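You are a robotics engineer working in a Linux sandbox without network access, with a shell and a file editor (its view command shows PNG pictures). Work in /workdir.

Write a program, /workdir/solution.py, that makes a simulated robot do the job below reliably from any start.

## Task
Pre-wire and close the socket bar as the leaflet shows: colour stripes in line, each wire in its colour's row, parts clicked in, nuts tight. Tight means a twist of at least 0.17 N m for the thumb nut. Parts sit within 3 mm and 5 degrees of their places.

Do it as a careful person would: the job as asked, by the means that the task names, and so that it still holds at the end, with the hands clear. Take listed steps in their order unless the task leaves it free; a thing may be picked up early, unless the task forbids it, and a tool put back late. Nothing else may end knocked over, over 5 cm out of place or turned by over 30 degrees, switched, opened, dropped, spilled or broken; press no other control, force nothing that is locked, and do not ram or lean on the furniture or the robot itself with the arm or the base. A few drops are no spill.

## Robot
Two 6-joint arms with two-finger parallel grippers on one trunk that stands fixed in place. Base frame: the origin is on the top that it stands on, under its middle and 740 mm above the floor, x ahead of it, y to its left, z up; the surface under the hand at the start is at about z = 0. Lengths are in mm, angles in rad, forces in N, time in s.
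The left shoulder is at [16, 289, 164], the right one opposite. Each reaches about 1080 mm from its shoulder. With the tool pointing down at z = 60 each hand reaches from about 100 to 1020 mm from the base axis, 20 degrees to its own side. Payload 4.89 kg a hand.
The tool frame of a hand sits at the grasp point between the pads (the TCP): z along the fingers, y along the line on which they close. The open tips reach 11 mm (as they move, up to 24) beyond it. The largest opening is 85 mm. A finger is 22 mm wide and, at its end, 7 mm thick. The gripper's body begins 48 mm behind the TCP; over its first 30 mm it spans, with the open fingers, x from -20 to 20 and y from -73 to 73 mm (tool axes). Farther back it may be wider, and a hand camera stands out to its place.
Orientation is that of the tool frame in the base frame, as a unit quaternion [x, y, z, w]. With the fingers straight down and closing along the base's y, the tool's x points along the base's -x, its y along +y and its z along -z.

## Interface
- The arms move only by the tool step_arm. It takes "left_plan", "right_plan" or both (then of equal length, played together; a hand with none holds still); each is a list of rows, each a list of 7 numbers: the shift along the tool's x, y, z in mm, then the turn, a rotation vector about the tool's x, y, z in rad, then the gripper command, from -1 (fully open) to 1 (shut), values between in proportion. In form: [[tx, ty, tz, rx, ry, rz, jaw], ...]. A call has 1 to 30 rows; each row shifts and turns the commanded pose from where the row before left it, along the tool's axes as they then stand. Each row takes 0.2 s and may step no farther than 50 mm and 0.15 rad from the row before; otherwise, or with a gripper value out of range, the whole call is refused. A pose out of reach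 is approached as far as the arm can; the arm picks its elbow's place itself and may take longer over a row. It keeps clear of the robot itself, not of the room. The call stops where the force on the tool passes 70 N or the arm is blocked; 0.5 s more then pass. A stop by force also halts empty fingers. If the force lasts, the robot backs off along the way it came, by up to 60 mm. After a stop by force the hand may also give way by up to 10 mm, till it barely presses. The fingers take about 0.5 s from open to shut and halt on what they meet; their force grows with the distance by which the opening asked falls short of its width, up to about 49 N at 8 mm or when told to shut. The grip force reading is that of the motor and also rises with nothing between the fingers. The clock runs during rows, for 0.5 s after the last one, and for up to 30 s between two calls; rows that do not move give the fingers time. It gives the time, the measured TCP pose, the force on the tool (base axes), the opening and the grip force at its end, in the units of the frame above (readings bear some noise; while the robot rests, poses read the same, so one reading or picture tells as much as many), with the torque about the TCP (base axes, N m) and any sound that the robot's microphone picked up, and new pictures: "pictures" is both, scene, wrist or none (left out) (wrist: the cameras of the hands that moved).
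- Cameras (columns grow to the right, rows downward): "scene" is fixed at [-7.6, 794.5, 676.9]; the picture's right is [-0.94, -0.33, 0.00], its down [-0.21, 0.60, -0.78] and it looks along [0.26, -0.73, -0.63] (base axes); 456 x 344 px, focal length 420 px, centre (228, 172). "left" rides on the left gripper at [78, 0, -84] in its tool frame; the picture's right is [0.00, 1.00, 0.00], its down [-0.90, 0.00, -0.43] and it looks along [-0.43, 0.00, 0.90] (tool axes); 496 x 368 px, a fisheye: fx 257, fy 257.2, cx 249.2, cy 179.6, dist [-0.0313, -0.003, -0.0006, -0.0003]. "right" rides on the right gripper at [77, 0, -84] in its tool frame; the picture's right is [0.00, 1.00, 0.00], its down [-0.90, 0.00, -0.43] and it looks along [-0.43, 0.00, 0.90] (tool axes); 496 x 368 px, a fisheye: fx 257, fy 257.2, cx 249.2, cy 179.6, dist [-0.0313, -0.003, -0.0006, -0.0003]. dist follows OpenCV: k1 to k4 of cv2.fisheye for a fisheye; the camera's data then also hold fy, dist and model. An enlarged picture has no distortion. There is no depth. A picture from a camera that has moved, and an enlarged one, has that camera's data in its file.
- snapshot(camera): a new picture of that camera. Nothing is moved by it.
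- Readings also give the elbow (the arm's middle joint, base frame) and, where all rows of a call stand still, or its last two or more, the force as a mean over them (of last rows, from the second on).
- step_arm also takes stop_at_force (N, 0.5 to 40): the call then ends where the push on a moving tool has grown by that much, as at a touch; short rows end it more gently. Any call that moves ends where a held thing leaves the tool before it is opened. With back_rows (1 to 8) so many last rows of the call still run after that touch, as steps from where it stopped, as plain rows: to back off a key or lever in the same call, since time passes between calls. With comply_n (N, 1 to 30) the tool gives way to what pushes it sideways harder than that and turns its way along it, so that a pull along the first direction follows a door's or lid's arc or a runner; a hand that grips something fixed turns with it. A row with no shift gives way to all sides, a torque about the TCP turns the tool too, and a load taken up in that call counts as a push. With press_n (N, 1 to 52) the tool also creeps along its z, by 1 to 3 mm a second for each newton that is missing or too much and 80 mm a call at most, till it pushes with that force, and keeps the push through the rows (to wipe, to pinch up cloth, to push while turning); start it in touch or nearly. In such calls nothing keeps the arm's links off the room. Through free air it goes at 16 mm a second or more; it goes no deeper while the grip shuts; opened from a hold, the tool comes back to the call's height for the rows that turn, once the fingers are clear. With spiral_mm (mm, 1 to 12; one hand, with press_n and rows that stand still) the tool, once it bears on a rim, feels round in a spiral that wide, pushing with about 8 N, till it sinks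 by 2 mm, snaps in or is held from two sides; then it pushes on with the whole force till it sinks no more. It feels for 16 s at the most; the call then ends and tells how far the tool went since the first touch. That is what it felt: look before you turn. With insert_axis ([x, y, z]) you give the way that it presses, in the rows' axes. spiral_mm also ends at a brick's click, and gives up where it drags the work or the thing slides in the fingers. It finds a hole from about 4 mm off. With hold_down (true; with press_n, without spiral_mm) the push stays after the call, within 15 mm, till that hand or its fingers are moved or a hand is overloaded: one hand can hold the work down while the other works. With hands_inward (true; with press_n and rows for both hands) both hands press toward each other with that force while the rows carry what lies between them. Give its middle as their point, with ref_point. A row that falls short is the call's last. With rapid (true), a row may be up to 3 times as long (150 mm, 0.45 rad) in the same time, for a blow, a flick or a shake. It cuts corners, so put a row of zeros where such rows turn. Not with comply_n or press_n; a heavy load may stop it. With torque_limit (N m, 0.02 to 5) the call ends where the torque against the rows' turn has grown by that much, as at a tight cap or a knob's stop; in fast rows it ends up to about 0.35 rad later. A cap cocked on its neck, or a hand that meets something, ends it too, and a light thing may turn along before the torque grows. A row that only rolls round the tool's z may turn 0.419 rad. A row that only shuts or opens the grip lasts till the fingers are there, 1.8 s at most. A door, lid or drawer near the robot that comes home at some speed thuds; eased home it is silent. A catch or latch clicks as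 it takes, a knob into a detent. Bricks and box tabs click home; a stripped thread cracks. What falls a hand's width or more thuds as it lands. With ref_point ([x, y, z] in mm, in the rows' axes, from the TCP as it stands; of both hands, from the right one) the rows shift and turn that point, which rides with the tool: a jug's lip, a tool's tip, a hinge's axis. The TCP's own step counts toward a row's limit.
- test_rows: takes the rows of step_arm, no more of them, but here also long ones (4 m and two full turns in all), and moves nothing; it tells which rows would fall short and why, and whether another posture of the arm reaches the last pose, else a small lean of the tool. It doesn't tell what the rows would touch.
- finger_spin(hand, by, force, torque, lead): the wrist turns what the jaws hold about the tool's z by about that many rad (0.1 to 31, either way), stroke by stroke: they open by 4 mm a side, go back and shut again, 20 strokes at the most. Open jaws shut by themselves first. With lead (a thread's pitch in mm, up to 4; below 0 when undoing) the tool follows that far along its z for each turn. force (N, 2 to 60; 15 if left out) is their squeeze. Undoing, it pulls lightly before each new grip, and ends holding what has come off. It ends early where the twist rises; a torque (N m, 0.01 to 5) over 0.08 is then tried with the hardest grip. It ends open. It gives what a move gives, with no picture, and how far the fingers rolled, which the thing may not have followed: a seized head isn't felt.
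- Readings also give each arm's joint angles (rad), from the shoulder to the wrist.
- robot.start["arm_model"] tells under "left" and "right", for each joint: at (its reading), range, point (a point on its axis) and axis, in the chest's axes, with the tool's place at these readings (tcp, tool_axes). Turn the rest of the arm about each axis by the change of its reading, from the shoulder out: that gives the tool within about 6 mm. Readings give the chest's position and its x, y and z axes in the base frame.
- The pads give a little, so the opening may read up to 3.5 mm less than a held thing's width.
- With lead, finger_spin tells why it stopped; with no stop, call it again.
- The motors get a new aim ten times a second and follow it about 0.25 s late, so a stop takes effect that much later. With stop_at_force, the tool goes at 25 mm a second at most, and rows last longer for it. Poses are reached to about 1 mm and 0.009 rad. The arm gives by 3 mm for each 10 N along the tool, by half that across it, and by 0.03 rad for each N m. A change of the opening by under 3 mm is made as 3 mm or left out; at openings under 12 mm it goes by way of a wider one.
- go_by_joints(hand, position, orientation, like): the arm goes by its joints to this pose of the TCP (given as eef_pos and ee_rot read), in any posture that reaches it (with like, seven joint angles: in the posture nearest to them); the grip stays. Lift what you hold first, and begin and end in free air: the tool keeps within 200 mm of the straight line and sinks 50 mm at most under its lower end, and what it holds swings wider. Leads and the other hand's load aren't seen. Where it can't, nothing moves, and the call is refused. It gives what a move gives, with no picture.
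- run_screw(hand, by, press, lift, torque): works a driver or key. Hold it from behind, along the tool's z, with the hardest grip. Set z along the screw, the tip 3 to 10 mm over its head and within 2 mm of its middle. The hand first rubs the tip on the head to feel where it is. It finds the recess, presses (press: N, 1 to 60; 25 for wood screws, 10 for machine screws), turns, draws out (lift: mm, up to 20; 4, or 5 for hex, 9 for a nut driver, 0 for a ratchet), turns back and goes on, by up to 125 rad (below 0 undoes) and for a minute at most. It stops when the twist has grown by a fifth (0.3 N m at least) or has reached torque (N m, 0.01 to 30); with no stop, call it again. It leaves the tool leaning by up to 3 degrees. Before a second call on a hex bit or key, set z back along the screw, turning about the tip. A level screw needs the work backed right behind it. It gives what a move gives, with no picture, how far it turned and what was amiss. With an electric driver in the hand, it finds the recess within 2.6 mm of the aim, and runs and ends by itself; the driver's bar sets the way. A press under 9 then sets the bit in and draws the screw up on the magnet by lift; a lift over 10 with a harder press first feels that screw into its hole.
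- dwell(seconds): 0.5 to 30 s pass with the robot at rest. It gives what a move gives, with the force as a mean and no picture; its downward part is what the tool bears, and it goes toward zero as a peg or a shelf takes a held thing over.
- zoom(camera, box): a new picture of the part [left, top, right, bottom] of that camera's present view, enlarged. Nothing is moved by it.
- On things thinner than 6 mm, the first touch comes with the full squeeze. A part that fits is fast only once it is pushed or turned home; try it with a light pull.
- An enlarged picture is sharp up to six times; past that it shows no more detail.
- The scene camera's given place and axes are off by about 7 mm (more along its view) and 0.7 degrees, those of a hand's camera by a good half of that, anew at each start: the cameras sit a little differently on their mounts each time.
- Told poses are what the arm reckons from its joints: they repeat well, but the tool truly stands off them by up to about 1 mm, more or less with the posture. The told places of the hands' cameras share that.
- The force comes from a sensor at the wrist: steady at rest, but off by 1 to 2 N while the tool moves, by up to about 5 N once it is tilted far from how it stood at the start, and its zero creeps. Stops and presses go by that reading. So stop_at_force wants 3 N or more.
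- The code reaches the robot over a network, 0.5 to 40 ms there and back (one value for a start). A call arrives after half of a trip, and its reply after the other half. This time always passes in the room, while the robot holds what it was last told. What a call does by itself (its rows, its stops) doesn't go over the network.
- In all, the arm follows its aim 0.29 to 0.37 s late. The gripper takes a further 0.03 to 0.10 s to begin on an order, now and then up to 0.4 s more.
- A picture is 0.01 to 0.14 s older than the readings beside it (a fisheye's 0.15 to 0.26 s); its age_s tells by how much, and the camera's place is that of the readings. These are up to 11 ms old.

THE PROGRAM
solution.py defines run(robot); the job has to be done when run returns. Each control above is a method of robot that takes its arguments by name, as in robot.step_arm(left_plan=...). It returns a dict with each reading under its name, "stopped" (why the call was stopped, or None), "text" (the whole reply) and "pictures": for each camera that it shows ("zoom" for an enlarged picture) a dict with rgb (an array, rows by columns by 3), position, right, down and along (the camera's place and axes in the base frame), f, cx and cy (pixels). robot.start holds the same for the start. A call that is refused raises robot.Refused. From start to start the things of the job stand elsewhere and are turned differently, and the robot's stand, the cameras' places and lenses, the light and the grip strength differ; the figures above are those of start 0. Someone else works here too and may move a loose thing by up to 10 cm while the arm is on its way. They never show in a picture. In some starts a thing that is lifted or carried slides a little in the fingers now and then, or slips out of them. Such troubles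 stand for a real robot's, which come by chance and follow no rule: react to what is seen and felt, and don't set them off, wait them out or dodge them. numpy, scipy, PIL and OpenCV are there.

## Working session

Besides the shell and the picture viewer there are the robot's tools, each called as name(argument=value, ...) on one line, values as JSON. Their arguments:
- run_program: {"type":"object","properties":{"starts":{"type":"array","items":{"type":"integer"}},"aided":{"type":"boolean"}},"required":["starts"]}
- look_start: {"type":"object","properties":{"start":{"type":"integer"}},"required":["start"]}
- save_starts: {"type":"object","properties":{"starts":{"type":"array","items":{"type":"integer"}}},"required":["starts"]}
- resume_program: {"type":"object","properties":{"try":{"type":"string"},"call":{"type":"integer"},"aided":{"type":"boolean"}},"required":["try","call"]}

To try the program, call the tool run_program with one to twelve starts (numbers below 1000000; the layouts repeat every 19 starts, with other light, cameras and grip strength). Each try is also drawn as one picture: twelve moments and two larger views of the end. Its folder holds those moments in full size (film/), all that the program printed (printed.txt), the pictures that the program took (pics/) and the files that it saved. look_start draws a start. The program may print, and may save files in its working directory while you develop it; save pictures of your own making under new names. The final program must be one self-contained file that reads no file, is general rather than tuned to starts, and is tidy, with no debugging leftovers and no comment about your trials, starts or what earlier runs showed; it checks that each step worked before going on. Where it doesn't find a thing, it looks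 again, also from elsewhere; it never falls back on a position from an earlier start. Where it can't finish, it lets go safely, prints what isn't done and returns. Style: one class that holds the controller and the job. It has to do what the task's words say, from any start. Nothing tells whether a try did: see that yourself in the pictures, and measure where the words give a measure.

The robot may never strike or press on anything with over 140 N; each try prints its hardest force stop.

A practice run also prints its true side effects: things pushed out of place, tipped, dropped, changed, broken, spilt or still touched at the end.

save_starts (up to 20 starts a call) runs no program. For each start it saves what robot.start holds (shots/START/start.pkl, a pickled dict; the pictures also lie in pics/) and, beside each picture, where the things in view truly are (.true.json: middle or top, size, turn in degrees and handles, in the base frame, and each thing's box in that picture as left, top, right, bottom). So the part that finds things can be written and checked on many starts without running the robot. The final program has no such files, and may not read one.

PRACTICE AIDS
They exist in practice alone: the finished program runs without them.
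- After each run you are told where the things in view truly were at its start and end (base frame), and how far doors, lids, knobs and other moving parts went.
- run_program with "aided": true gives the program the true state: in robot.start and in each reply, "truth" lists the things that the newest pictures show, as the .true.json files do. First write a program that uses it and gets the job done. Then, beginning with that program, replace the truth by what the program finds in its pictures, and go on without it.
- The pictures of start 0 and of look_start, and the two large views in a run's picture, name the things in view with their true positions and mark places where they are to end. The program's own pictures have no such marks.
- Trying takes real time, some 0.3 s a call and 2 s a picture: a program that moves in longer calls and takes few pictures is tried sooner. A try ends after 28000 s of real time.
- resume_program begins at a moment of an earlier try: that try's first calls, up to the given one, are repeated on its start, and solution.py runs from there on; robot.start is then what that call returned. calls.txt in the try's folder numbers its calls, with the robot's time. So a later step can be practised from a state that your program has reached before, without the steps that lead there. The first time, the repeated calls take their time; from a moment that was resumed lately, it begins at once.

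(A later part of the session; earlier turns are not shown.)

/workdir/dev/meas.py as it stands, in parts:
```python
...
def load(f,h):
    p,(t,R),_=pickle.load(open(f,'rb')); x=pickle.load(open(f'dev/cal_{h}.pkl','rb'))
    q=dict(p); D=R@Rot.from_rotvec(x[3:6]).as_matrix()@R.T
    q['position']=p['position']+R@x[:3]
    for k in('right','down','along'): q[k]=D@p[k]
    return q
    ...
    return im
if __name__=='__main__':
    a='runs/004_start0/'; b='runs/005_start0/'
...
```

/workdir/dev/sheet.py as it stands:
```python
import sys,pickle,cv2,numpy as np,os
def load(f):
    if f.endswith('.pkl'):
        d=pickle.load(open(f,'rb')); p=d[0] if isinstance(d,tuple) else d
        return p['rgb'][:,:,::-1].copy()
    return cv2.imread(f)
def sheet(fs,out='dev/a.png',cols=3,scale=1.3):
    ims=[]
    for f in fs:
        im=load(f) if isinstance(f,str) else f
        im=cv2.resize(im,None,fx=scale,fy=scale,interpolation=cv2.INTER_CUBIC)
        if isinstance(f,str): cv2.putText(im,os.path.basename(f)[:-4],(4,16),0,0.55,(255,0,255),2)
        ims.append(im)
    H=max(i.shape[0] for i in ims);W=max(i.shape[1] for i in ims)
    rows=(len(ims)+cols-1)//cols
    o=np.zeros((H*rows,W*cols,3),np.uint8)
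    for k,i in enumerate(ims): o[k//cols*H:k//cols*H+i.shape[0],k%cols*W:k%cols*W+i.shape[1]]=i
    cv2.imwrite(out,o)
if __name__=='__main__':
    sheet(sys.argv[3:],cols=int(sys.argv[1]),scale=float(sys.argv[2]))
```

```bash
cd /workdir; mkdir -p src; cat > src/a_geom.py <<'E'
"""Assembles the socket bar: modules, link wires, tail wires, back cover, cable bush, thumb nuts.

Lengths are in mm and poses are 4x4 matrices. Every part has its x axis along the bar, toward the
end with the colour patches, and its z axis up; the red row then lies at +y.
"""
import cv2
import numpy as np
from scipy.optimize import least_squares
from scipy.spatial.transform import Rotation

HANDS = ("left", "right")
ROWS = {"red": 15.0, "green": 0.0, "blue": -15.0}
MAT_TOP = 8.0
PLATE_TOP = 20.0
PATCH_X = 105.5
WINDOWS_X = (71.25, 23.75, -23.75, -71.25)
STUD_X = 122.0
STUD_HEIGHT = 51.5
MODULE_HEIGHT = 26.0
HOLE_X = 11.875
WIRE_RADIUS = 1.8


# ---------------------------------------------------------------- geometry

def pose(position=(0, 0, 0), rotvec=(0, 0, 0)):
    result = np.eye(4)
    result[:3, :3] = Rotation.from_rotvec(rotvec).as_matrix()
    result[:3, 3] = position
    return result


def shift(x=0.0, y=0.0, z=0.0):
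    return pose((x, y, z))


def upright(position, yaw):
    return pose(position, (0, 0, yaw))


def pointing_down(position, yaw=0.0, pitch=0.0):
    """Tool pose with the fingers down; its camera stands behind it, as seen along yaw."""
    return upright(position, yaw) @ pose(rotvec=(0, np.pi + pitch, 0))


def transform(frame, points):
    return np.asarray(points, float) @ frame[:3, :3].T + frame[:3, 3]


def rotvec_of(frame):
    return Rotation.from_matrix(frame[:3, :3]).as_rotvec()


def yaw_of(frame):
    return np.arctan2(frame[1, 0], frame[0, 0])


def tilt_of(frame):
    return np.arccos(np.clip(frame[2, 2], -1, 1))


def wrap(angle):
    return (angle + np.pi) % (2 * np.pi) - np.pi


def unit(vectors):
    return vectors / np.linalg.norm(vectors, axis=-1, keepdims=True)


def tip_reach(opening):
    """How far the finger tips stand beyond the TCP."""
    return np.sqrt(57.0 ** 2 - (opening / 2 - 6.2) ** 2) - 33.0


inv = np.linalg.inv


# ---------------------------------------------------------------- cameras

def camera_pose(picture):
    result = shift(*picture["position"])
    axes = np.column_stack([picture["right"], picture["down"], picture["along"]])
    result[:3, :3] = Rotation.from_matrix(axes).as_matrix()
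    return result


def project(view, points):
    """Pixels of base points in a view, a picture with its true camera pose under 'pose'."""
    x, y, z = np.moveaxis(transform(inv(view["pose"]), points), -1, 0)
    if view.get("model") == "fisheye":
        radius = np.hypot(x, y) + 1e-9
        angle = np.arctan2(radius, z)
        bent = angle * (1 + sum(k * angle ** (2 * i + 2) for i, k in enumerate(view["dist"])))
        x, y = x * bent / radius, y * bent / radius
    else:
        x, y = x / np.maximum(z, 1), y / np.maximum(z, 1)
    return np.stack([view["cx"] - 0.5 + view["f"] * x,
                     view["cy"] - 0.5 + view.get("fy", view["f"]) * y], -1)


def sample(image, pixels):
    pixels = pixels.astype(np.float32)
    return cv2.remap(image, pixels[..., 0], pixels[..., 1], cv2.INTER_LINEAR)


def inside(view, pixels, margin=2):
    size = np.array(view["rgb"].shape[1::-1])
    return np.all((pixels > margin) & (pixels < size - 1 - margin), -1)


def rectify(view, plane, half_size, cell):
    """The view laid flat on a plane's xy, with the plane coordinates of every cell."""
    xs, ys = (np.arange(-half, half + cell / 2, cell) for half in half_size)
    grid = np.stack(np.meshgrid(xs, ys, [0.0]), -1)[:, :, 0]
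    return sample(view["rgb"], project(view, transform(plane, grid))).astype(np.float32), grid


def colour_strength(image, colour):
    red, green, blue = np.moveaxis(np.log(image.astype(np.float32) + 12), -1, 0)
    if colour == "red":
        return (red - np.maximum(green, blue)) / 0.38
    if colour == "blue":
        return np.minimum((blue - red) / 0.62, (blue - green) / 0.18)
    return np.minimum((green - red) / 0.55, (green - blue) / 0.12)


def blobs(mask, grid, smallest, largest):
    """The cells, in plane coordinates, of every patch of the mask whose area is within limits."""
    count, labels, stats, _ = cv2.connectedComponentsWithStats(mask.astype(np.uint8))
    area = stats[:, cv2.CC_STAT_AREA] * (grid[0, 1, 0] - grid[0, 0, 0]) ** 2
    return [grid[labels == i] for i in range(1, count) if smallest <= area[i] <= largest]


# ---------------------------------------------------------------- outlines and their fit
# An outline is an array of rows: a point, the edge's direction there, and a signed radius that is
# zero for a sharp edge and otherwise stands for one flank of a round rod.

def line(start, end, radius=0.0, gap=1.0):
    start, end = np.array(start, float), np.array(end, float)
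    count = max(2, int(np.linalg.norm(end - start) / gap))
    points = np.linspace(start, end, count)
    flanks = (radius, -radius) if radius else (0.0,)
    return np.vstack([np.c_[points, np.tile([*unit(end - start), r], (count, 1))] for r in flanks])


def circle(x, y, z, radius, count=16):
    angle = np.arange(count) * 2 * np.pi / count
    cos, sin, zero = np.cos(angle), np.sin(angle), np.zeros(count)
    return np.c_[x + radius * cos, y + radius * sin, zero + z, -sin, cos, zero, zero]


def rectangle(x, y, z, length, width, corner=1.5, gap=1.0):
    a, b = length / 2, width / 2
    return np.vstack([line((x - a + corner, y + s * b, z), (x + a - corner, y + s * b, z), gap=gap)
                      for s in (1, -1)] +
                     [line((x + s * a, y - b + corner, z), (x + s * a, y + b - corner, z), gap=gap)
                      for s in (1, -1)])


def outline_points(view, outline, frame):
    points = transform(frame, outline[:, :3])
    along = outline[:, 3:6] @ frame[:3, :3].T
    across = unit(np.cross(along, points - view["pose"][:3, 3]))
    return points + across * outline[:, 6:], along, across


def find_edges(view, outline, frame, reach):
    """For each outline point: the nearby edge's pixel, its normal in pixels a mm, and its worth."""
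    points, along, across = outline_points(view, outline, frame)
    pixels = project(view, points)
    tangent = unit(project(view, points + 0.1 * along) - pixels)
    normal = tangent[:, ::-1] * (1, -1)
    normal *= np.abs(np.sum((project(view, points + across) - pixels) * normal, 1, keepdims=True))
    scale = np.median(np.linalg.norm(normal, axis=1))
    step = 0.7 / scale
    offsets = np.arange(-int(reach / step) - 3, int(reach / step) + 4) * step
    if "smooth" not in view:
        view["smooth"] = cv2.GaussianBlur(np.sqrt(view["rgb"].astype(np.float32) + 8), (0, 0), 1.0)
    profile = sample(view["smooth"], pixels[:, None] + offsets[:, None] * normal[:, None])
    slope = np.linalg.norm(profile[:, 2:] - profile[:, :-2], axis=2)
    offsets = offsets[1:-1]
    peaks = (slope[:, 1:-1] >= slope[:, :-2]) & (slope[:, 1:-1] > slope[:, 2:])
    merit = np.sqrt(slope[:, 1:-1]) * peaks * np.exp(-0.7 * (offsets[1:-1] / reach) ** 2)
    best, index = merit.argmax(1) + 1, np.arange(len(points))
    before, peak, after = slope[index, best - 1], slope[index, best], slope[index, best + 1]
    found = offsets[best] + step * 0.5 * (after - before) / (2 * peak - before - after + 1e-6)
    worth = np.clip(peak / 0.5, 0, 1) * (peak > 0.1) * (merit.max(1) > 0)
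    worth *= inside(view, pixels, reach * scale + 2)
    return pixels + np.clip(found, -2 * reach, 2 * reach)[:, None] * normal, normal, worth


def edge_errors(view, outline, frame, edges):
    pixels, normal, _ = edges
    miss = project(view, outline_points(view, outline, frame)[0]) - pixels
    return np.sum(miss * normal, 1) / np.sum(normal ** 2, 1)


FREE = (20, 20, 20, 0.5, 0.5, 0.5)
FLAT = (20, 20, 0.001, 1e-5, 1e-5, 0.5)
LEVEL = (20, 20, 20, 1e-5, 1e-5, 0.5)


def fit(views, outline, guess, slack=FREE, reaches=(2.0, 1.0, 0.5)):
    """Pose near guess at which the outline lies on the views' edges, and the share that does.

    slack tells how far the pose may well differ from guess, along and about guess's own axes.
    """
    slack, change = np.array(slack, float), np.zeros(6)

    def placed(values):
        return guess @ pose(*(values * slack).reshape(2, 3))

    for reach in reaches:
        edges = [find_edges(view, outline, placed(change), reach) for view in views]
        for width in (reach / 2, reach / 5):
            weights = [e[2] / np.hypot(1, edge_errors(v, outline, placed(change), e) / width)
                       for v, e in zip(views, edges)] if width < reach / 2 else [e[2] for e in edges]

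            def errors(values):
                return np.concatenate([edge_errors(v, outline, placed(values), e) * w
                                       for v, e, w in zip(views, edges, weights)] + [0.3 * values])

            change = least_squares(errors, change, loss="cauchy", f_scale=width, max_nfev=8,
                                   x_scale="jac").x
    matched = [(np.abs(edge_errors(v, outline, placed(change), e)) < 0.3) & (e[2] > 0)
               for v, e in zip(views, edges)]
    return placed(change), float(np.mean(matched))


PATCHES = np.vstack([rectangle(PATCH_X, y, 0, 14, 9) for y in ROWS.values()])
MODULE = np.vstack([rectangle(0, y, 0, 14, 6.4) for y in ROWS.values()] +
                   [circle(x, y, 0, 3.1) for y in ROWS.values() for x in (HOLE_X, -HOLE_X)])


def find_stripes(view, plane, half_size, cell):
    """Poses on a plane of every red, green and blue triple of stripes or patches."""
    image, grid = rectify(view, plane, half_size, cell)
    reds, blues = ([cells.mean(0) for cells in blobs(colour_strength(image, c) > 1, grid, 30, 260)]
                   for c in ("red", "blue"))
    found = []
    for red in reds:
        for blue in blues:
            middle, across = (red + blue) / 2, red - blue
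            between = sample(view["rgb"], project(view, transform(plane, [[middle]])))
            if 22 < np.linalg.norm(across) < 38 and colour_strength(between, "green").item() > 0.5:
                found.append(plane @ upright(middle, np.arctan2(-across[0], across[1])))
    return found
E
cat > dev/vis.py <<'E'
import sys,pickle; sys.path.insert(0,'dev'); sys.path.insert(0,'src')
from a_geom import *
from sheet import sheet
np.set_printoptions(precision=2,suppress=True,linewidth=170)
def oldview(f,h):
    import meas
    q=meas.load(f,h); q['pose']=camera_pose(q); q['cx']+=.5; q['cy']+=.5; return q
def draw(v,outline,T,s=2,col=(255,0,255),im=None):
    if im is None: im=cv2.resize(v['rgb'][:,:,::-1],None,fx=s,fy=s,interpolation=cv2.INTER_CUBIC)
    for u in project(v,outline_points(v,outline,T)[0]):
        if np.all(np.abs(u)<5000): cv2.circle(im,(int((u[0]+.5)*s),int((u[1]+.5)*s)),1,col,-1)
    return im
def desc(T): return f"{T[:3,3]} yaw {np.degrees(yaw_of(T)):.2f} tilt {np.degrees(tilt_of(T)):.2f}"
E
python3 - <<'E'
import sys; sys.path.insert(0,'dev')
from vis import *
import time
a='runs/004_start0/'; ims=[]
for f,c in [('L_mod_z0',(324,246)),('L_mod2_z0',(324,246)),('L_mod_z1',(216,264)),('L_mod2_z1',(216,264))]:
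    v=oldview(a+f+'.pkl','left'); t=time.time()
    g=find_stripes(v,shift(*c,30),(50,50),.5)
    T,q=fit([v],MODULE,g[0],reaches=(2,1.5,1,.5)); print(desc(g[0]),'|',desc(T),q,time.time()-t)
    ims.append(draw(v,MODULE,T,1))
v=oldview(a+'L_over.pkl','left')
for g in find_stripes(v,shift(300,50,30),(200,450),1.): print(desc(g))
sheet(ims,cols=4,scale=.9)
E
```

```text
[325.85 247.86  30.  ] yaw 139.39 tilt 0.00 | [323.68 247.79  34.81] yaw 139.29 tilt 0.41 0.7611111111111111 0.0650331974029541
[323.13 246.12  30.  ] yaw 139.55 tilt 0.00 | [323.27 246.09  34.53] yaw 139.44 tilt 0.83 0.7555555555555555 0.07254147529602051
[215.3 265.5  30. ] yaw -156.93 tilt 0.00 | [216.25 264.83  35.44] yaw -156.78 tilt 1.65 0.6333333333333333 0.05364513397216797
[212.94 264.32  30.  ] yaw -156.79 tilt 0.00 | [217.32 263.74  36.98] yaw -157.91 tilt 4.03 0.5111111111111111 0.06033158302307129
[296.61  70.65  30.  ] yaw 89.55 tilt 0.00
[194.47  75.33  30.  ] yaw -92.22 tilt 0.00
[320.29 245.93  30.  ] yaw 139.79 tilt 0.00
[211.69 264.18  30.  ] yaw -157.31 tilt 0.00
```

View /workdir/dev/a.png

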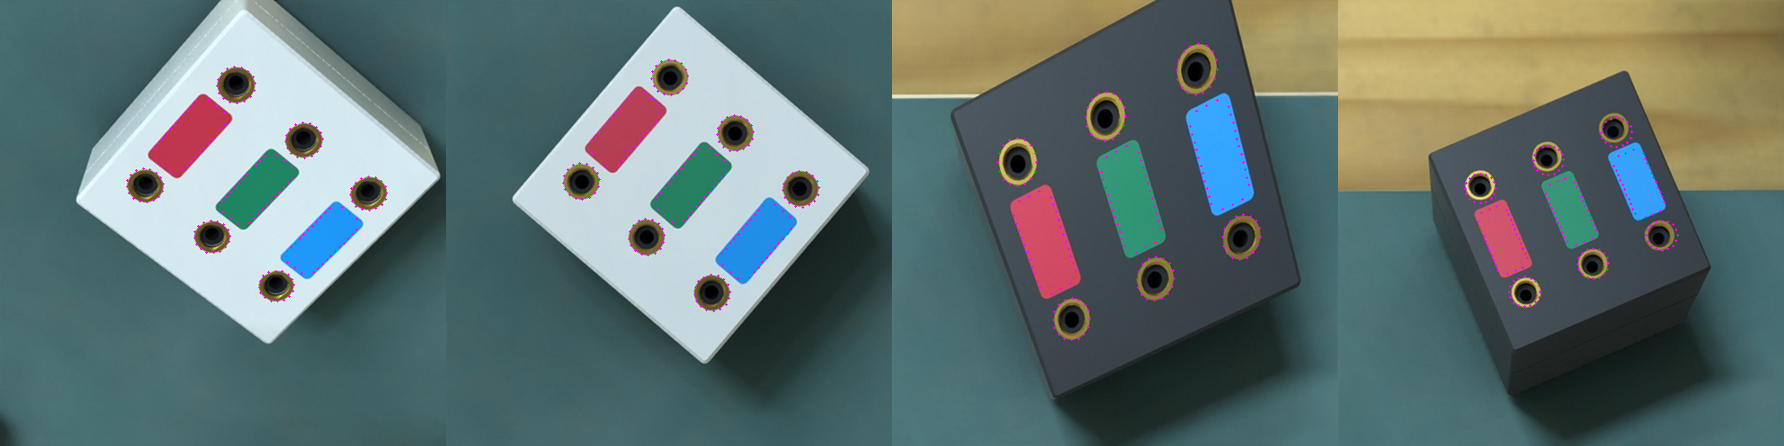

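```bash
cd /workdir; sed -i 's/rectangle(0, y, 0, 14, 6.4)/rectangle(0, y, 0, 14, 7)/' src/a_geom.py; python3 - <<'E'
import sys; sys.path.insert(0,'dev')
from vis import *
a='runs/004_start0/'
for f,c in [('L_mod_z0',(324,246)),('L_mod2_z0',(324,246)),('L_mod_z1',(216,264)),('L_mod2_z1',(216,264))]:
    v=oldview(a+f+'.pkl','left')
    g=find_stripes(v,shift(*c,30),(50,50),.5)
    T,q=fit([v],MODULE,g[0],reaches=(2,1.5,1,.5)); print(desc(T),q)
    out=[]
    for y in ROWS.values():
      for x in (HOLE_X,-HOLE_X):
        o=circle(x,y,0,3.1,32); e=find_edges(v,o,T,.5); r=edge_errors(v,o,T,e); a_=np.arange(32)*np.pi/16
        out.append(np.linalg.lstsq(np.c_[np.cos(a_),np.sin(a_),np.ones(32)],r,rcond=None)[0])
    print(np.array(out).T)
    print([round(float(np.median(edge_errors(v,o,T,find_edges(v,o,T,.5)))),2) for o in (line((-5,3.5,0),(5,3.5,0)),line((5,-3.5,0),(-5,-3.5,0)),line((7,2,0),(7,-2,0)),line((-7,-2,0),(-7,2,0)))])
E
cat > src/b_ctrl.py <<'E'


class Failed(Exception):
    """A step could not be done."""


class SocketBarJob:
    def __init__(self, robot):
        self.robot = robot
        self.state = robot.start
        self.aim = {hand: self.tool(hand) for hand in HANDS}
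        self.opening = {hand: self.state[f"{hand}_opening"] for hand in HANDS}
        self.lens = {hand: robot.start["pictures"][hand] for hand in HANDS}
        self.told_mount = {h: inv(self.tool(h)) @ camera_pose(self.lens[h]) for h in HANDS}
        self.mount = dict(self.told_mount)

    # ------------------------------------------------------------ motion

    def tool(self, hand):
        turn = Rotation.from_quat(self.state[f"{hand}_ee_rot"]).as_rotvec()
        return pose(self.state[f"{hand}_eef_pos"], turn)

    def force(self, hand):
        return np.array(self.state[f"{hand}_ft_force"])

    def rows(self, hand, path, step=45.0, turn=0.14):
        """Rows that lead the commanded pose straight through the poses of path."""
        jaw = float(np.clip(1 - self.opening[hand] / 42.5, -1, 1))
        rows, here = [], self.aim[hand]
        for goal in path:
            way, spin = goal[:3, 3] - here[:3, 3], rotvec_of(inv(here) @ goal)
            count = int(max(np.linalg.norm(way) / step, np.linalg.norm(spin) / turn)) + 1
            for i in range(count):
                axes = (here @ pose(rotvec=spin * i / count))[:3, :3]
                rows.append([*(way @ axes / count).tolist(), *(spin / count).tolist(), jaw])
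            here = goal
        return rows

    def move(self, hand, *path, opening=None, step=45.0, turn=0.14, rest=0, **options):
        """Runs through path and returns why the arm was stopped, or None."""
        if opening is not None:
            self.opening[hand] = opening
        path = path or (self.aim[hand],)
        rows = self.rows(hand, [*path] + [path[-1]] * rest, step, turn)
        for first in range(0, len(rows), 30):
            self.state = self.robot.step_arm(**{f"{hand}_plan": rows[first:first + 30]}, **options)
            if self.state["stopped"]:
                break
        yielded = self.state["stopped"] or "press_n" in options or "comply_n" in options
        self.aim[hand] = self.tool(hand) if yielded else path[-1]
        return self.state["stopped"]

    # ------------------------------------------------------------ pictures

    def view_of(self, hand, picture):
        tool = camera_pose(picture) @ inv(self.told_mount[hand])
        return {**picture, "tool": tool, "pose": tool @ self.mount[hand]}

    def snapshot(self, hand):
        return self.view_of(hand, self.robot.snapshot(camera=hand)["pictures"][hand])

    def zoom(self, hand, point, radius):
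        """An enlarged view of a ball around a point."""
        lens = {**self.lens[hand], "pose": self.tool(hand) @ self.mount[hand]}
        size = np.array(lens["rgb"].shape[1::-1])
        half = np.clip(lens["f"] * radius / np.linalg.norm(point - lens["pose"][:3, 3]), 20, 170)
        middle = np.clip(project(lens, point), half, size - half)
        box = [int(round(v)) for v in (*(middle - half), *(middle + half))]
        return self.view_of(hand, self.robot.zoom(camera=hand, box=box)["pictures"]["zoom"])

    def viewpoint(self, hand, point, distance, yaw=0.0, pitch=0.0):
        """Tool pose at which the camera looks straight at a point."""
        tool = pointing_down((0, 0, 0), yaw, pitch)
        return shift(*(point - transform(tool @ self.mount[hand], (0, 0, distance)))) @ tool
E
cat > dev/dbg.py <<'E'

import pickle, time, sys, traceback
np.set_printoptions(precision=2,suppress=True,linewidth=170)
def desc(T): return f"{T[:3,3]} yaw {np.degrees(yaw_of(T)):.2f} tilt {np.degrees(tilt_of(T)):.2f}"
class Spy:
    """logs every call to log.txt"""
    def __init__(s,robot):
        s._r=robot; s.start=robot.start; s.Refused=robot.Refused; s.n=0; s.log=open('log.txt','w',buffering=1)
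    def __getattr__(s,name):
        f=getattr(s._r,name)
        def call(**k):
            r=f(**k); s.n+=1
            if name in('zoom','snapshot','test_rows'): return r
            hs=[h for h in HANDS if h+'_plan' in k or k.get('hand')==h] or HANDS
            known=('time','chest','head','left_','right_','left joints','right joints','stopped','pictures')
            extra=[l for l in r['text'].split('\n') if not l.startswith(known)]
            opts={a:b for a,b in k.items() if not a.endswith('_plan') and a!='hand'}
            for h in hs:
                q=Rotation.from_quat(r[h+'_ee_rot']).as_matrix()
                print(f"#{s.n} {r['time']:.0f}s {name[:6]} {h[0]} {r[h+'_eef_pos']} y{np.degrees(np.arctan2(-q[1,0],-q[0,0])):.1f} t{np.degrees(np.arccos(min(1,-q[2,2]))):.1f} F{r[h+'_ft_force']} o{r[h+'_opening']} g{r[h+'_grip_force']}",opts or '',r['stopped'] or '',*extra,file=s.log)
            return r
        return call
class Dbg(SocketBarJob):
    def say(s,*a): print('  ',*[desc(x) if isinstance(x,np.ndarray) and x.shape==(4,4) else x for x in a],file=s.robot.log)
    def view_of(s,hand,picture):
        v=super().view_of(hand,picture)
        d=dict(v); d['rgb']=cv2.imencode('.png',v['rgb'])[1]; d['hand']=hand; d['mount']=s.mount[hand]
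        pickle.dump(d,open(f'v{s.robot.n:04d}.pkl','wb')); return v
    def oldcal(s):
        for h,x in dict(left=[-9.5963,-3.943,1.6217,-0.0026,0.0088,-0.0003],right=[2.5736,-0.4576,-0.6469,0.0008,0.0021,-0.0086]).items():
            M=s.told_mount[h].copy(); M[:3,3]+=x[:3]; M[:3,:3]=Rotation.from_rotvec(x[3:]).as_matrix()@M[:3,:3]; s.mount[h]=M
E
cat > dev/t1.py <<'E'
def run(robot):
    j=Dbg(Spy(robot)); j.oldcal(); h='left'
    j.move('right',pointing_down((300,-450,300)))
    j.move(h,pointing_down((330,150,250)),rest=2)
    rng=np.random.default_rng(0)
    for k in range(14):
        d=unit(rng.normal(size=3))*[20,20,20,5,5,5,2,2,2,2,1,1,1,1][k]
        g=shift(*d)@j.aim[h]; j.move(h,g,rest=2); j.say('err',np.linalg.norm(d).round(),j.tool(h)[:3,3]-g[:3,3])
    bar=upright((299.5,-29.9,20.3),np.pi/2)
    for c,wx in zip([(216,264,34),(199,77,34),(324,246,34)],WINDOWS_X):
        c=np.array(c,float)
        j.move(h,j.viewpoint(h,c,220,0,0.2),opening=65,rest=2)
        v=j.zoom(h,c,45)
        T,q=fit([v],MODULE,find_stripes(v,shift(*c),(40,40),.5)[0],reaches=(2,1.5,1,.5)); j.say(T,q)
        yaw=yaw_of(T); k=0 if abs(yaw)<np.pi/2 else np.pi
        gz=tip_reach(45)-13
        G=pointing_down(T[:3,3]+(0,0,gz),yaw+k)
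        j.move(h,shift(z=60)@G,G,rest=1)
        j.move(h,opening=0)
        j.move(h,shift(z=80)@G,rest=1)
        held=inv(G)@T; g=j.tool(h)@held
        v=j.zoom(h,g[:3,3],32); T2,q=fit([v],MODULE,g); held2=inv(v['tool'])@T2; j.say(inv(held)@held2,q)
        goal=bar@shift(wx,0,MODULE_HEIGHT)@inv(held2)
        j.move(h,shift(z=70)@goal,shift(z=3)@goal,rest=2)
        j.say('goal',goal)
        j.zoom(h,transform(bar,(wx,0,10)),45)
        j.move(h,shift(z=-16)@goal,step=2,stop_at_force=8)
        j.move(h,rest=5,press_n=20)
        j.move(h,rest=5,press_n=45)
        j.move(h,opening=60)
        j.move(h,shift(z=60)@j.aim[h],rest=2)
        v=j.zoom(h,transform(bar,(wx,0,16)),45)
        T,q=fit([v],MODULE,find_stripes(v,bar@shift(wx,0,16),(24,24),.5)[0]); j.say('placed',inv(bar)@T,q)
E
cat > mk <<'E'
#!/bin/bash
cd /workdir; cat src/[a-y]_*.py dev/dbg.py dev/$1.py > solution.py; python3 -c "import ast;ast.parse(open('solution.py').read())"
E
chmod +x mk; ./mk t1
```

```text
[323.85 247.82  34.45] yaw 139.16 tilt 1.01 0.8709677419354839
[[-0.02 -0.02  0.01 -0.03  0.03 -0.03]
 [ 0.02 -0.02  0.01  0.01 -0.03 -0.  ]
 [-0.08 -0.1  -0.08 -0.09 -0.07 -0.08]]
[-0.02, -0.0, -0.39, -0.46]
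[323.24 246.09  33.72] yaw 139.43 tilt 1.20 0.8709677419354839
[[ 0.08 -0.09  0.09 -0.09  0.1  -0.09]
 [-0.04 -0.03  0.01 -0.01  0.04  0.01]
 [-0.04 -0.04 -0.05 -0.05 -0.07 -0.07]]
[0.0, 0.01, -0.5, -0.48]
[216.2  264.9   35.19] yaw -156.76 tilt 1.84 0.8709677419354839
[[ 0.01  0.    0.04 -0.01  0.06 -0.04]
 [-0.03 -0.01  0.05  0.04  0.06  0.02]
 [-0.1  -0.07 -0.08 -0.05 -0.06 -0.02]]
[-0.06, -0.08, -0.52, -0.49]
[215.68 263.81  34.7 ] yaw -156.59 tilt 1.19 0.8709677419354839
[[ 0.    0.02  0.01  0.    0.01 -0.01]
 [-0.01  0.    0.02  0.01  0.04  0.02]
 [-0.07 -0.06 -0.06 -0.06 -0.05 -0.04]]
[-0.03, -0.09, -0.46, -0.4]
```

run_program(starts=[0])

```text
start 0: the program crashed; ended at 44 s after 30 calls; force stops 0; side effects: none; picture: runs/007_start0/film.png
truly, at the start (base frame, mm): back cover middle [469.0, 19.0, 28.0], turned -87.0 degrees; switch module middle [216.0, 264.0, 21.0], turned 23.0 degrees; socket module middle [199.0, 77.0, 21.0], turned 88.0 degrees; socket module middle [324.0, 246.0, 21.0], turned -41.0 degrees; socket module middle [206.0, 388.0, 13.0], turned -147.0 degrees; green link wire middle [280.0, -232.0, 24.0], turned -90.0 degrees; green link wire middle [280.0, -286.0, 24.0], turned -90.0 degrees; green link wire middle [280.0, -340.0, 24.0], turned -90.0 degrees; blue link wire middle [325.0, -232.0, 24.0], turned -90.0 degrees; blue link wire middle [325.0, -286.0, 24.0], turned -90.0 degrees; blue link wire middle [325.0, -340.0, 24.0], turned -90.0 degrees; red link wire middle [235.0, -232.0, 24.0], turned -90.0 degrees; red link wire middle [235.0, -286.0, 24.0], turned -90.0 degrees; red link wire middle [235.0, -340.0, 24.0], turned -90.0 degrees; red tail wire middle [233.0, -380.0, 45.0], turned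 -90.0 degrees; green tail wire middle [278.0, -380.0, 45.0], turned -90.0 degrees
truly, at the end (base frame, mm): back cover middle [469.0, 19.0, 28.0], turned -87.0 degrees; switch module middle [216.0, 263.0, 21.0], turned 23.0 degrees; socket module middle [199.0, 77.0, 21.0], turned 88.0 degrees; socket module middle [324.0, 246.0, 21.0], turned -41.0 degrees; socket module middle [206.0, 388.0, 13.0], turned -147.0 degrees; green link wire middle [279.0, -232.0, 24.0], turned -90.0 degrees; green link wire middle [279.0, -286.0, 24.0], turned -90.0 degrees; green link wire middle [279.0, -340.0, 24.0], turned -90.0 degrees; blue link wire middle [324.0, -232.0, 24.0], turned -90.0 degrees; blue link wire middle [324.0, -286.0, 24.0], turned -90.0 degrees; blue link wire middle [324.0, -340.0, 24.0], turned -90.0 degrees; red link wire middle [234.0, -232.0, 24.0], turned -90.0 degrees; red link wire middle [234.0, -286.0, 24.0], turned -90.0 degrees; red link wire middle [234.0, -340.0, 24.0], turned -90.0 degrees; red tail wire middle [233.0, -380.0, 45.0], turned -90.0 degrees; green tail wire middle [278.0, -380.0, 45.0], turned -90.0 degrees
Traceback (most recent call last):
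  File "solution.py", line 385, in run
    T,q=fit([v],MODULE,find_stripes(v,bar@shift(wx,0,16),(24,24),.5)[0]); j.say('placed',inv(bar)@T,q)
                       ~~~~~~~~~~~~~~~~~~~~~~~~~~~~~~~~~~~~~~~~~~~~~^^^
IndexError: list index out of range
```

```bash
cd /workdir; grep -v '^#[0-9] \|^#1[0-6] ' runs/007_start0/log.txt | cut -c1-330; cat > dev/sv.py <<'E'
import sys; sys.path.insert(0,'dev')
from vis import *
import glob
def L(run,n):
    d=glob.glob(f'runs/{int(run):03d}_*')[0]
    v=pickle.load(open(f'{d}/v{int(n):04d}.pkl','rb')); v['rgb']=cv2.imdecode(v['rgb'],1); return v
def nums(run): return sorted(int(f[-8:-4]) for f in glob.glob(f'runs/{int(run):03d}_*/v[0-9]*.pkl'))
def lab(v,t):
    im=v['rgb'][:,:,::-1].copy() if isinstance(v,dict) else v; cv2.putText(im,str(t),(4,22),0,.8,(255,0,255),2); return im
if __name__=='__main__':
    run,cols,scale=sys.argv[1],int(sys.argv[2]),float(sys.argv[3]); ns=[]
    for a in sys.argv[4:] or ['0-9999']:
        lo,hi=(a.split('-')*2)[:2]; ns+=[n for n in nums(run) if int(lo)<=n<=int(hi)]
    sheet([lab(L(run,n),n) for n in ns],cols=cols,scale=scale)
E
python3 dev/sv.py 7 4 .7
```

```text
   err 20.0 [0.32 0.07 0.06]
   err 20.0 [ 0.12 -0.57 -0.28]
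   err 20.0 [ 0.29 -0.14 -0.58]
   err 5.0 [-0.13  0.37 -0.62]
   err 5.0 [ 0.36  0.28 -0.37]
   err 5.0 [0.76 0.1  0.07]
   err 2.0 [ 0.13  0.05 -0.8 ]
   err 2.0 [-0.23  0.2  -0.16]
   err 2.0 [-0.06  0.14 -0.29]
   err 2.0 [-0.11  0.21 -0.81]
   err 1.0 [-0.05  0.31 -0.55]
   err 1.0 [0.16 0.2  0.02]
   err 1.0 [-0.    0.13  0.06]
   err 1.0 [-0.21 -0.57 -0.75]
#17 24s step_a l [217.3, 265.4, 152.4] y-0.0 t11.3 F[0.6, -1.0, 0.4] o65.2 g0.1  
   [215.42 264.39  33.9 ] yaw -156.74 tilt 1.85 0.8548387096774194
#19 26s step_a l [216.2, 264.2, 57.2] y23.3 t0.1 F[0.1, -0.4, 0.1] o65.2 g0.1   left hand out of reach, approached as far as the arm can: row 6 (row 6: the arm would meet the robot's body; short by 15.0 mm and 0.0 rad)
#20 27s step_a l [215.9, 264.2, 57.7] y23.3 t0.0 F[-5.3, 0.6, 11.9] o0.0 g38.8  
#21 28s step_a l [215.1, 264.6, 137.1] y23.3 t0.1 F[0.1, -0.1, -0.5] o0.0 g39.2  
   [-0.91  1.34 -0.65] yaw 7.17 tilt 11.38 0.3064516129032258
#23 33s step_a l [303.0, 41.5, 73.0] y-98.1 t12.4 F[0.8, 0.1, 0.4] o0.0 g39.3  
   goal [302.64  41.    55.15] yaw 81.68 tilt 167.29
#25 36s step_a l [303.4, 41.2, 52.9] y-98.1 t12.5 F[0.8, 0.2, -0.3] o0.0 g39.7 {'stop_at_force': 8} 
#26 38s step_a l [299.4, 44.0, 32.5] y-98.1 t12.1 F[-0.4, 3.8, 24.4] o0.0 g39.5 {'press_n': 20} 
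#27 39s step_a l [299.4, 44.2, 32.4] y-98.1 t11.9 F[-2.5, 7.6, 46.8] o0.0 g39.4 {'press_n': 45} 
#28 42s step_a l [299.2, 44.0, 34.6] y-98.0 t12.2 F[-0.8, 0.5, 7.0] o59.6 g0.3  
#29 44s step_a l [296.9, 44.7, 76.3] y-98.2 t12.8 F[0.8, 0.2, -0.4] o61.2 g0.1  
```

View /workdir/dev/a.png

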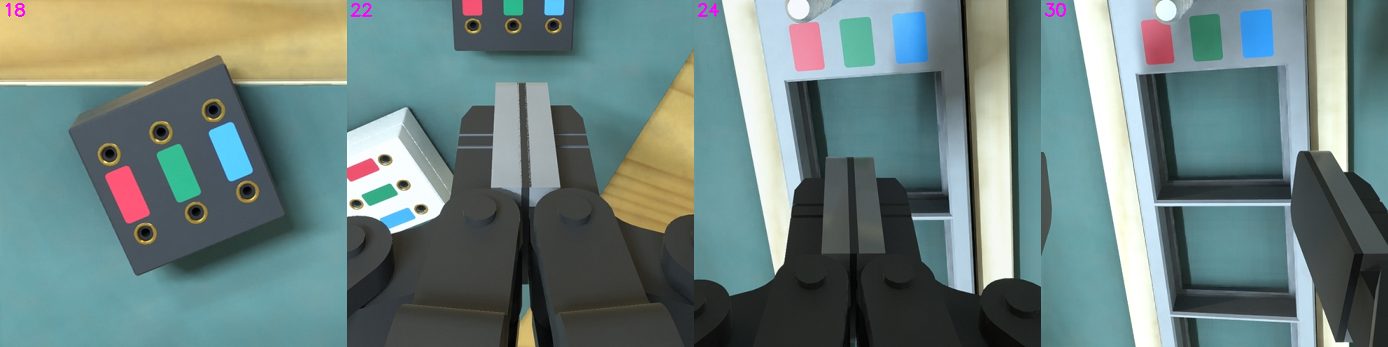

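```bash
cd /workdir; sed -i 's/rectangle(0, y, 0, 14, 7)/rectangle(0, y, 0, 15, 7)/; s/circle(x, y, 0, 3.1)/circle(x, y, 0, 3.05)/' src/a_geom.py; cat > dev/t2.py <<'E'
def run(robot):
    j=Dbg(Spy(robot)); h='left'; t0=time.time()
    def ok(h,path):
        r=j.robot.test_rows(**{h+'_plan':j.rows(h,path,step=1000,turn=2.5)})
        t=r['text']
        if 'fall short' not in t: return '.'
        t=t.split('(',1)[1]
        for k,c in (("robot's body",'B'),('other arm','A'),('joint','J'),('reach','R'),('itself','S')):
            if k in t.split(';')[0]: return c
        j.say(t[:100]); return '?'
    j.move(h,pointing_down((330,100,220)))
    for park in [(420,-300,380),(400,-450,380),(330,-700,380)]:
        j.move('right',pointing_down(park),rest=1); j.say('park',park,j.state['right_joint angles'])
        for x in (180,230,280,330):
            s=''
            for y in range(-530,-80,50):
                for yaw in (-np.pi,-np.pi/2,0,np.pi/2):
                    s+=ok(h,[pointing_down((300,-50,200),yaw/2),pointing_down((x,y,150),yaw),pointing_down((x,y,45),yaw)])
                s+=' '
            j.say(x,s)
    j.say(time.time()-t0)
    for z in (40,60,100,150,220):
        j.say('near z',z,[''.join(ok(h,[pointing_down((400,300,250)),pointing_down((60+r,420,250),0.5,p),pointing_down((60+r,420,z),0.5,p)]) for r in range(140,270,10)) for p in (0,.25,.5,-.25)])
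    for z in (40,100,150,220):
        j.say('far z',z,[''.join(ok(h,[pointing_down((60+r,420,250),0,p),pointing_down((60+r,420,z),0,p)]) for r in range(880,1010,10)) for p in (0,-.25,-.5)])
    j.say(j.robot.test_rows(left_plan=j.rows(h,[pointing_down((330,150,200))])))
    j.say(time.time()-t0)
E
./mk t2
```

```text
(no output)
```

run_program(starts=[5])

```text
start 5: the program ran to its end; ended at 19 s after 853 calls; force stops 0; side effects: none; picture: runs/008_start5/film.png
truly, at the start (base frame, mm): back cover middle [390.0, 140.0, 28.0], turned -89.0 degrees; switch module middle [200.0, 440.0, 21.0], turned -88.0 degrees; socket module middle [211.0, 340.0, 21.0], turned -57.0 degrees; socket module middle [221.0, 516.0, 18.0], turned 60.0 degrees; socket module middle [304.0, 456.0, 21.0], turned 62.0 degrees; blue link wire middle [275.0, -82.0, 24.0], turned -90.0 degrees; blue link wire middle [275.0, -136.0, 24.0], turned -90.0 degrees; blue link wire middle [275.0, -190.0, 24.0], turned -90.0 degrees; blue tail wire middle [273.0, -230.0, 45.0], turned -90.0 degrees; cable bush middle [386.0, 318.0, 15.0], turned 19.0 degrees; thumb nut middle [411.0, -89.0, 16.0], turned 65.0 degrees; thumb nut middle [341.0, -209.0, 16.0], turned -85.0 degrees; socket bar leaflet middle [572.0, 168.0, 133.0], turned -90.0 degrees
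truly, at the end (base frame, mm): back cover middle [390.0, 140.0, 28.0], turned -89.0 degrees; switch module middle [200.0, 440.0, 21.0], turned -88.0 degrees; socket module middle [211.0, 340.0, 21.0], turned -57.0 degrees; socket module middle [221.0, 516.0, 18.0], turned 60.0 degrees; socket module middle [304.0, 456.0, 21.0], turned 62.0 degrees; blue link wire middle [275.0, -82.0, 24.0], turned -90.0 degrees; blue link wire middle [275.0, -136.0, 24.0], turned -90.0 degrees; blue tail wire middle [273.0, -230.0, 45.0], turned -90.0 degrees; cable bush middle [386.0, 318.0, 15.0], turned 19.0 degrees; thumb nut middle [411.0, -89.0, 16.0], turned 65.0 degrees; thumb nut middle [341.0, -209.0, 16.0], turned -85.0 degrees; socket bar board middle [295.0, 120.0, 9.0], turned -90.0 degrees; socket bar frame middle [250.0, 120.0, 41.0], turned -90.0 degrees; socket bar leaflet middle [572.0, 168.0, 133.0], turned -90.0 degrees; carton leaflet middle [409.0, -880.0, 133.0], turned -90.0 degrees; brown carton left top flap middle [147.0, -775.0, 8.0], turned to 0.0 degrees (shut 90.0, open 0.0)
truly, parts that move: brown carton left top flap turns from 90 (shut) to 0 (open) degrees: 0 at the start, 0 to 0 on the way, 0 at the end
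```

```bash
cd /workdir; cut -c1-200 runs/008*/log.txt | head -60
```

```text
#1 3s step_a l [330.2, 100.3, 220.6] y-0.0 t0.0 F[0.5, 0.4, 0.4] o85.1 g0.0  
#2 5s step_a r [419.6, -299.5, 380.0] y-0.0 t0.1 F[-0.1, 0.2, -0.5] o85.1 g0.1  
   park (420, -300, 380) [-0.038, -0.319, 0.0, 1.751, 1.433, 1.571, -0.038]
   180 BABA BAAA BAAA AAAA AAAA AAAA AAAA .... .... 
   230 AAAA BBBB ..A. ..A. ..A. ..A. ..A. .... .... 
   280 AAAA AAAA AAAA AAAA .... .... .... .... .... 
   330 AAAA AAAA AAAA AAAA AAAA .... .... .... .... 
#147 8s step_a r [399.4, -450.0, 380.1] y-0.0 t0.1 F[0.0, 0.1, -0.6] o85.1 g0.1  
   park (400, -450, 380) [-0.492, -0.417, 0.0, 1.81, 1.391, 1.569, -0.492]
   180 AAAA AAAA AAAA AAAA AAAA AAAA AAAA AAAA .... 
   230 BABA BAAA AAAA AAAA AAAA AAAA AAAA .... .... 
   280 JJJJ JJJJ .... .... .AAA .AAA ..A. .... .... 
   330 AAAA JJJJ .... .... .... .... .... .... .... 
#292 12s step_a r [329.3, -699.9, 380.5] y-0.0 t0.0 F[-0.4, 0.5, -0.4] o85.1 g0.1  
   park (330, -700, 380) [-1.157, -0.297, 0.0, 1.733, 1.438, 1.571, -1.157]
   180 AAAA AAAA AAAA AAAA AAAA AAAA AAAA ...A .... 
   230 AAAA AAAA AAAA AAAA AAAA AAAA AAAA ...A .... 
   280 AAAA AAAA AAAA AAAA AAAA AAAA .... .... .... 
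   330 JAAA JAAA .AAA .AAA .AAA ..A. .... .... .... 
   51.3830726146698
   near z 40 ['BBBBBBBBBB...', 'BBBBBB.......', 'BBB..........', 'BBBBBBBBBBBBB']
   near z 60 ['BBBBBBBBB....', 'BBBBBB.......', 'BB...........', 'BBBBBBBBBBBBB']
   near z 100 ['BBBBBBBB.....', 'BBBBB........', 'BB...........', 'BBBBBBBBBBB..']
   near z 150 ['BBBBBBB......', 'BBB..........', 'BB...........', 'BBBBBBBBBB...']
   near z 220 ['BBBBBBB......', 'B............', '.............', 'BBBBBBBBBB...']
   far z 40 ['JJJJJJJJJJJJJ', '......JJJJJJJ', '............J']
   far z 100 ['JJJJJJJJJJJJJ', '......JJJJJJJ', '............J']
   far z 150 ['JJJJJJJJJJJJJ', '......JJJJJJJ', '............J']
   far z 220 ['JJJJJJJJJJJJJ', '......JJJJJJJ', '............J']
   {'stopped': None, 'text': 'every row is in reach', 'every row is in reach': '', 'pictures': {}}
   84.99975275993347
```

```bash
cd /workdir; cat > dev/t2.py <<'E'
def run(robot):
    j=Dbg(Spy(robot)); h='left'; t0=time.time()
    def ok(h,path):
        r=j.robot.test_rows(**{h+'_plan':j.rows(h,path,step=300,turn=1.0)})
        t=r['text']
        if 'fall short' not in t: return '.'
        t=t.split('(',1)[1]
        for k,c in (("robot's body",'B'),('other arm','A'),('joint','J'),('reach','R'),('itself','S')):
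            if k in t.split(';')[0]: return c
        j.say(t[:100]); return '?'
    def arm(hand,d,along,z):
        s=1 if hand=='right' else -1
        return pointing_down(np.array([60,-420*s,z])+transform(upright((0,0,0),s*d),(along,134*s,0)),s*d)
    j.move(h,pointing_down((330,100,220)))
    j.move('right',arm('right',-.3,220,350),arm('right',.2,220,350),arm('right',.7,220,350))
    for d in (1.1,1.5,1.9):
        j.move('right',arm('right',d,220,350),rest=1); j.say('park',d,j.state['right_joint angles'],j.state['right_elbow'])
        for x in (180,230,280,330):
            s=''
            for y in range(-480,-80,50):
                for yaw in (-np.pi,-np.pi/2,0,np.pi/2):
                    s+=ok(h,[pointing_down((300,-50,200),yaw/2),pointing_down((x,y,95),yaw),pointing_down((x,y,45),yaw)])
                s+=' '
            j.say(x,s)
    j.robot.snapshot(camera='scene')
    j.say(time.time()-t0)
    for z in (40,100,150,220):
        j.say('far z',z,[''.join(ok(h,[pointing_down((60+r,420,z),0,p)]) for r in range(840,1010,10)) for p in (0,-.25,-.5)])
E
./mk t2
```

```text
(no output)
```

run_program(starts=[18])

```text
start 18: the program ran to its end; ended at 30 s after 594 calls; force stops 0; side effects: none; picture: runs/009_start18/film.png
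truly, at the start (base frame, mm): back cover middle [376.0, -19.0, 28.0], turned -90.0 degrees; switch module middle [205.0, 284.0, 21.0], turned -60.0 degrees; socket module middle [218.0, 139.0, 21.0], turned 177.0 degrees; socket module middle [335.0, 290.0, 21.0], turned -89.0 degrees; socket module middle [252.0, 394.0, 13.0], turned -85.0 degrees; green link wire middle [280.0, -232.0, 24.0], turned -90.0 degrees; green link wire middle [280.0, -286.0, 24.0], turned -90.0 degrees; green link wire middle [280.0, -340.0, 24.0], turned -90.0 degrees; blue link wire middle [325.0, -232.0, 24.0], turned -90.0 degrees; blue link wire middle [325.0, -286.0, 24.0], turned -90.0 degrees; blue link wire middle [325.0, -340.0, 24.0], turned -90.0 degrees; red link wire middle [235.0, -232.0, 24.0], turned -90.0 degrees; red link wire middle [235.0, -286.0, 24.0], turned -90.0 degrees; red link wire middle [235.0, -340.0, 24.0], turned -90.0 degrees; red tail wire middle [233.0, -380.0, 45.0], turned -90.0 degrees; green tail wire middle [278.0, -380.0, 45.0], turned -90.0 degrees
truly, at the end (base frame, mm): back cover middle [376.0, -19.0, 28.0], turned -90.0 degrees; switch module middle [205.0, 284.0, 21.0], turned -60.0 degrees; socket module middle [218.0, 139.0, 21.0], turned 177.0 degrees; socket module middle [335.0, 290.0, 21.0], turned -89.0 degrees; socket module middle [252.0, 394.0, 13.0], turned -85.0 degrees; green link wire middle [280.0, -232.0, 24.0], turned -90.0 degrees; green link wire middle [280.0, -286.0, 24.0], turned -90.0 degrees; green link wire middle [280.0, -340.0, 24.0], turned -90.0 degrees; blue link wire middle [325.0, -232.0, 24.0], turned -90.0 degrees; blue link wire middle [325.0, -286.0, 24.0], turned -90.0 degrees; blue link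 wire middle [325.0, -340.0, 24.0], turned -90.0 degrees; red link wire middle [235.0, -232.0, 24.0], turned -90.0 degrees; red link wire middle [235.0, -286.0, 24.0], turned -90.0 degrees; red link wire middle [235.0, -340.0, 24.0], turned -90.0 degrees; red tail wire middle [233.0, -380.0, 45.0], turned -90.0 degrees; green tail wire middle [278.0, -380.0, 45.0], turned -90.0 degrees
```

```bash
cd /workdir; cut -c1-200 runs/009*/log.txt | head -60; python3 dev/sheet.py 2 1.5 runs/009*/pics/*scene.png
```

```text
#1 2s step_a l [329.8, 100.4, 219.7] y-0.1 t0.0 F[0.0, -0.4, -0.4] o85.3 g0.1  
#2 5s step_a r [141.8, -175.1, 350.3] y40.1 t0.2 F[0.3, 0.5, 0.0] o85.3 g0.1  
#3 6s step_a r [40.2, -163.2, 350.4] y62.9 t0.1 F[0.4, 0.8, 0.5] o85.3 g0.0  
   park 1.1 [1.1, -0.66, 0.0, 1.991, 1.33, 1.569, 0.002] [-63.9, -649.0, 500.1]
   180 BAAA AAAA AAAA .BAB .... .... .... .... 
   230 BBBB ..A. ..A. .... .... .... .... .... 
   280 JJJJ .... .... .... .... .... .... .... 
   330 JJJJ .... .... .... .... .... .... .... 
#132 12s step_a r [-58.1, -190.5, 350.6] y85.9 t0.2 F[0.5, 0.5, 0.0] o85.3 g0.0  
   park 1.5 [1.501, -0.66, 0.0, 1.991, 1.333, 1.571, 0.0] [35.0, -680.0, 500.0]
   180 BAAA AAAA AAAA .BAB .... .... .... .... 
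   230 BBBB ..A. ..A. .... .... .... .... .... 
   280 JJJJ .... .... .... .... .... .... .... 
   330 JJJJ .... .... .... .... .... .... .... 
#261 18s step_a r [-138.0, -254.8, 350.6] y108.8 t0.2 F[0.2, 0.3, 0.7] o85.3 g0.0  
   park 1.9 [1.899, -0.661, 0.0, 1.993, 1.333, 1.569, 0.0] [138.0, -670.2, 499.0]
   180 BAAA AAAA AAAA .B.B .... .... .... .... 
   230 BBBB ..A. .... .... .... .... .... .... 
   280 JJJJ .... .... .... .... .... .... .... 
   330 JJJJ .... .... .... .... .... .... .... 
   47.006219148635864
   far z 40 ['.........JJJJJJJJ', '...............JJ', '.................']
   far z 100 ['........JJJJJJJJJ', '..............JJJ', '.................']
   far z 150 ['......JJJJJJJJJJJ', '.............JJJJ', '.................']
   far z 220 ['....JJJJJJJJJJJJJ', '...........JJJJJJ', '.................']
```

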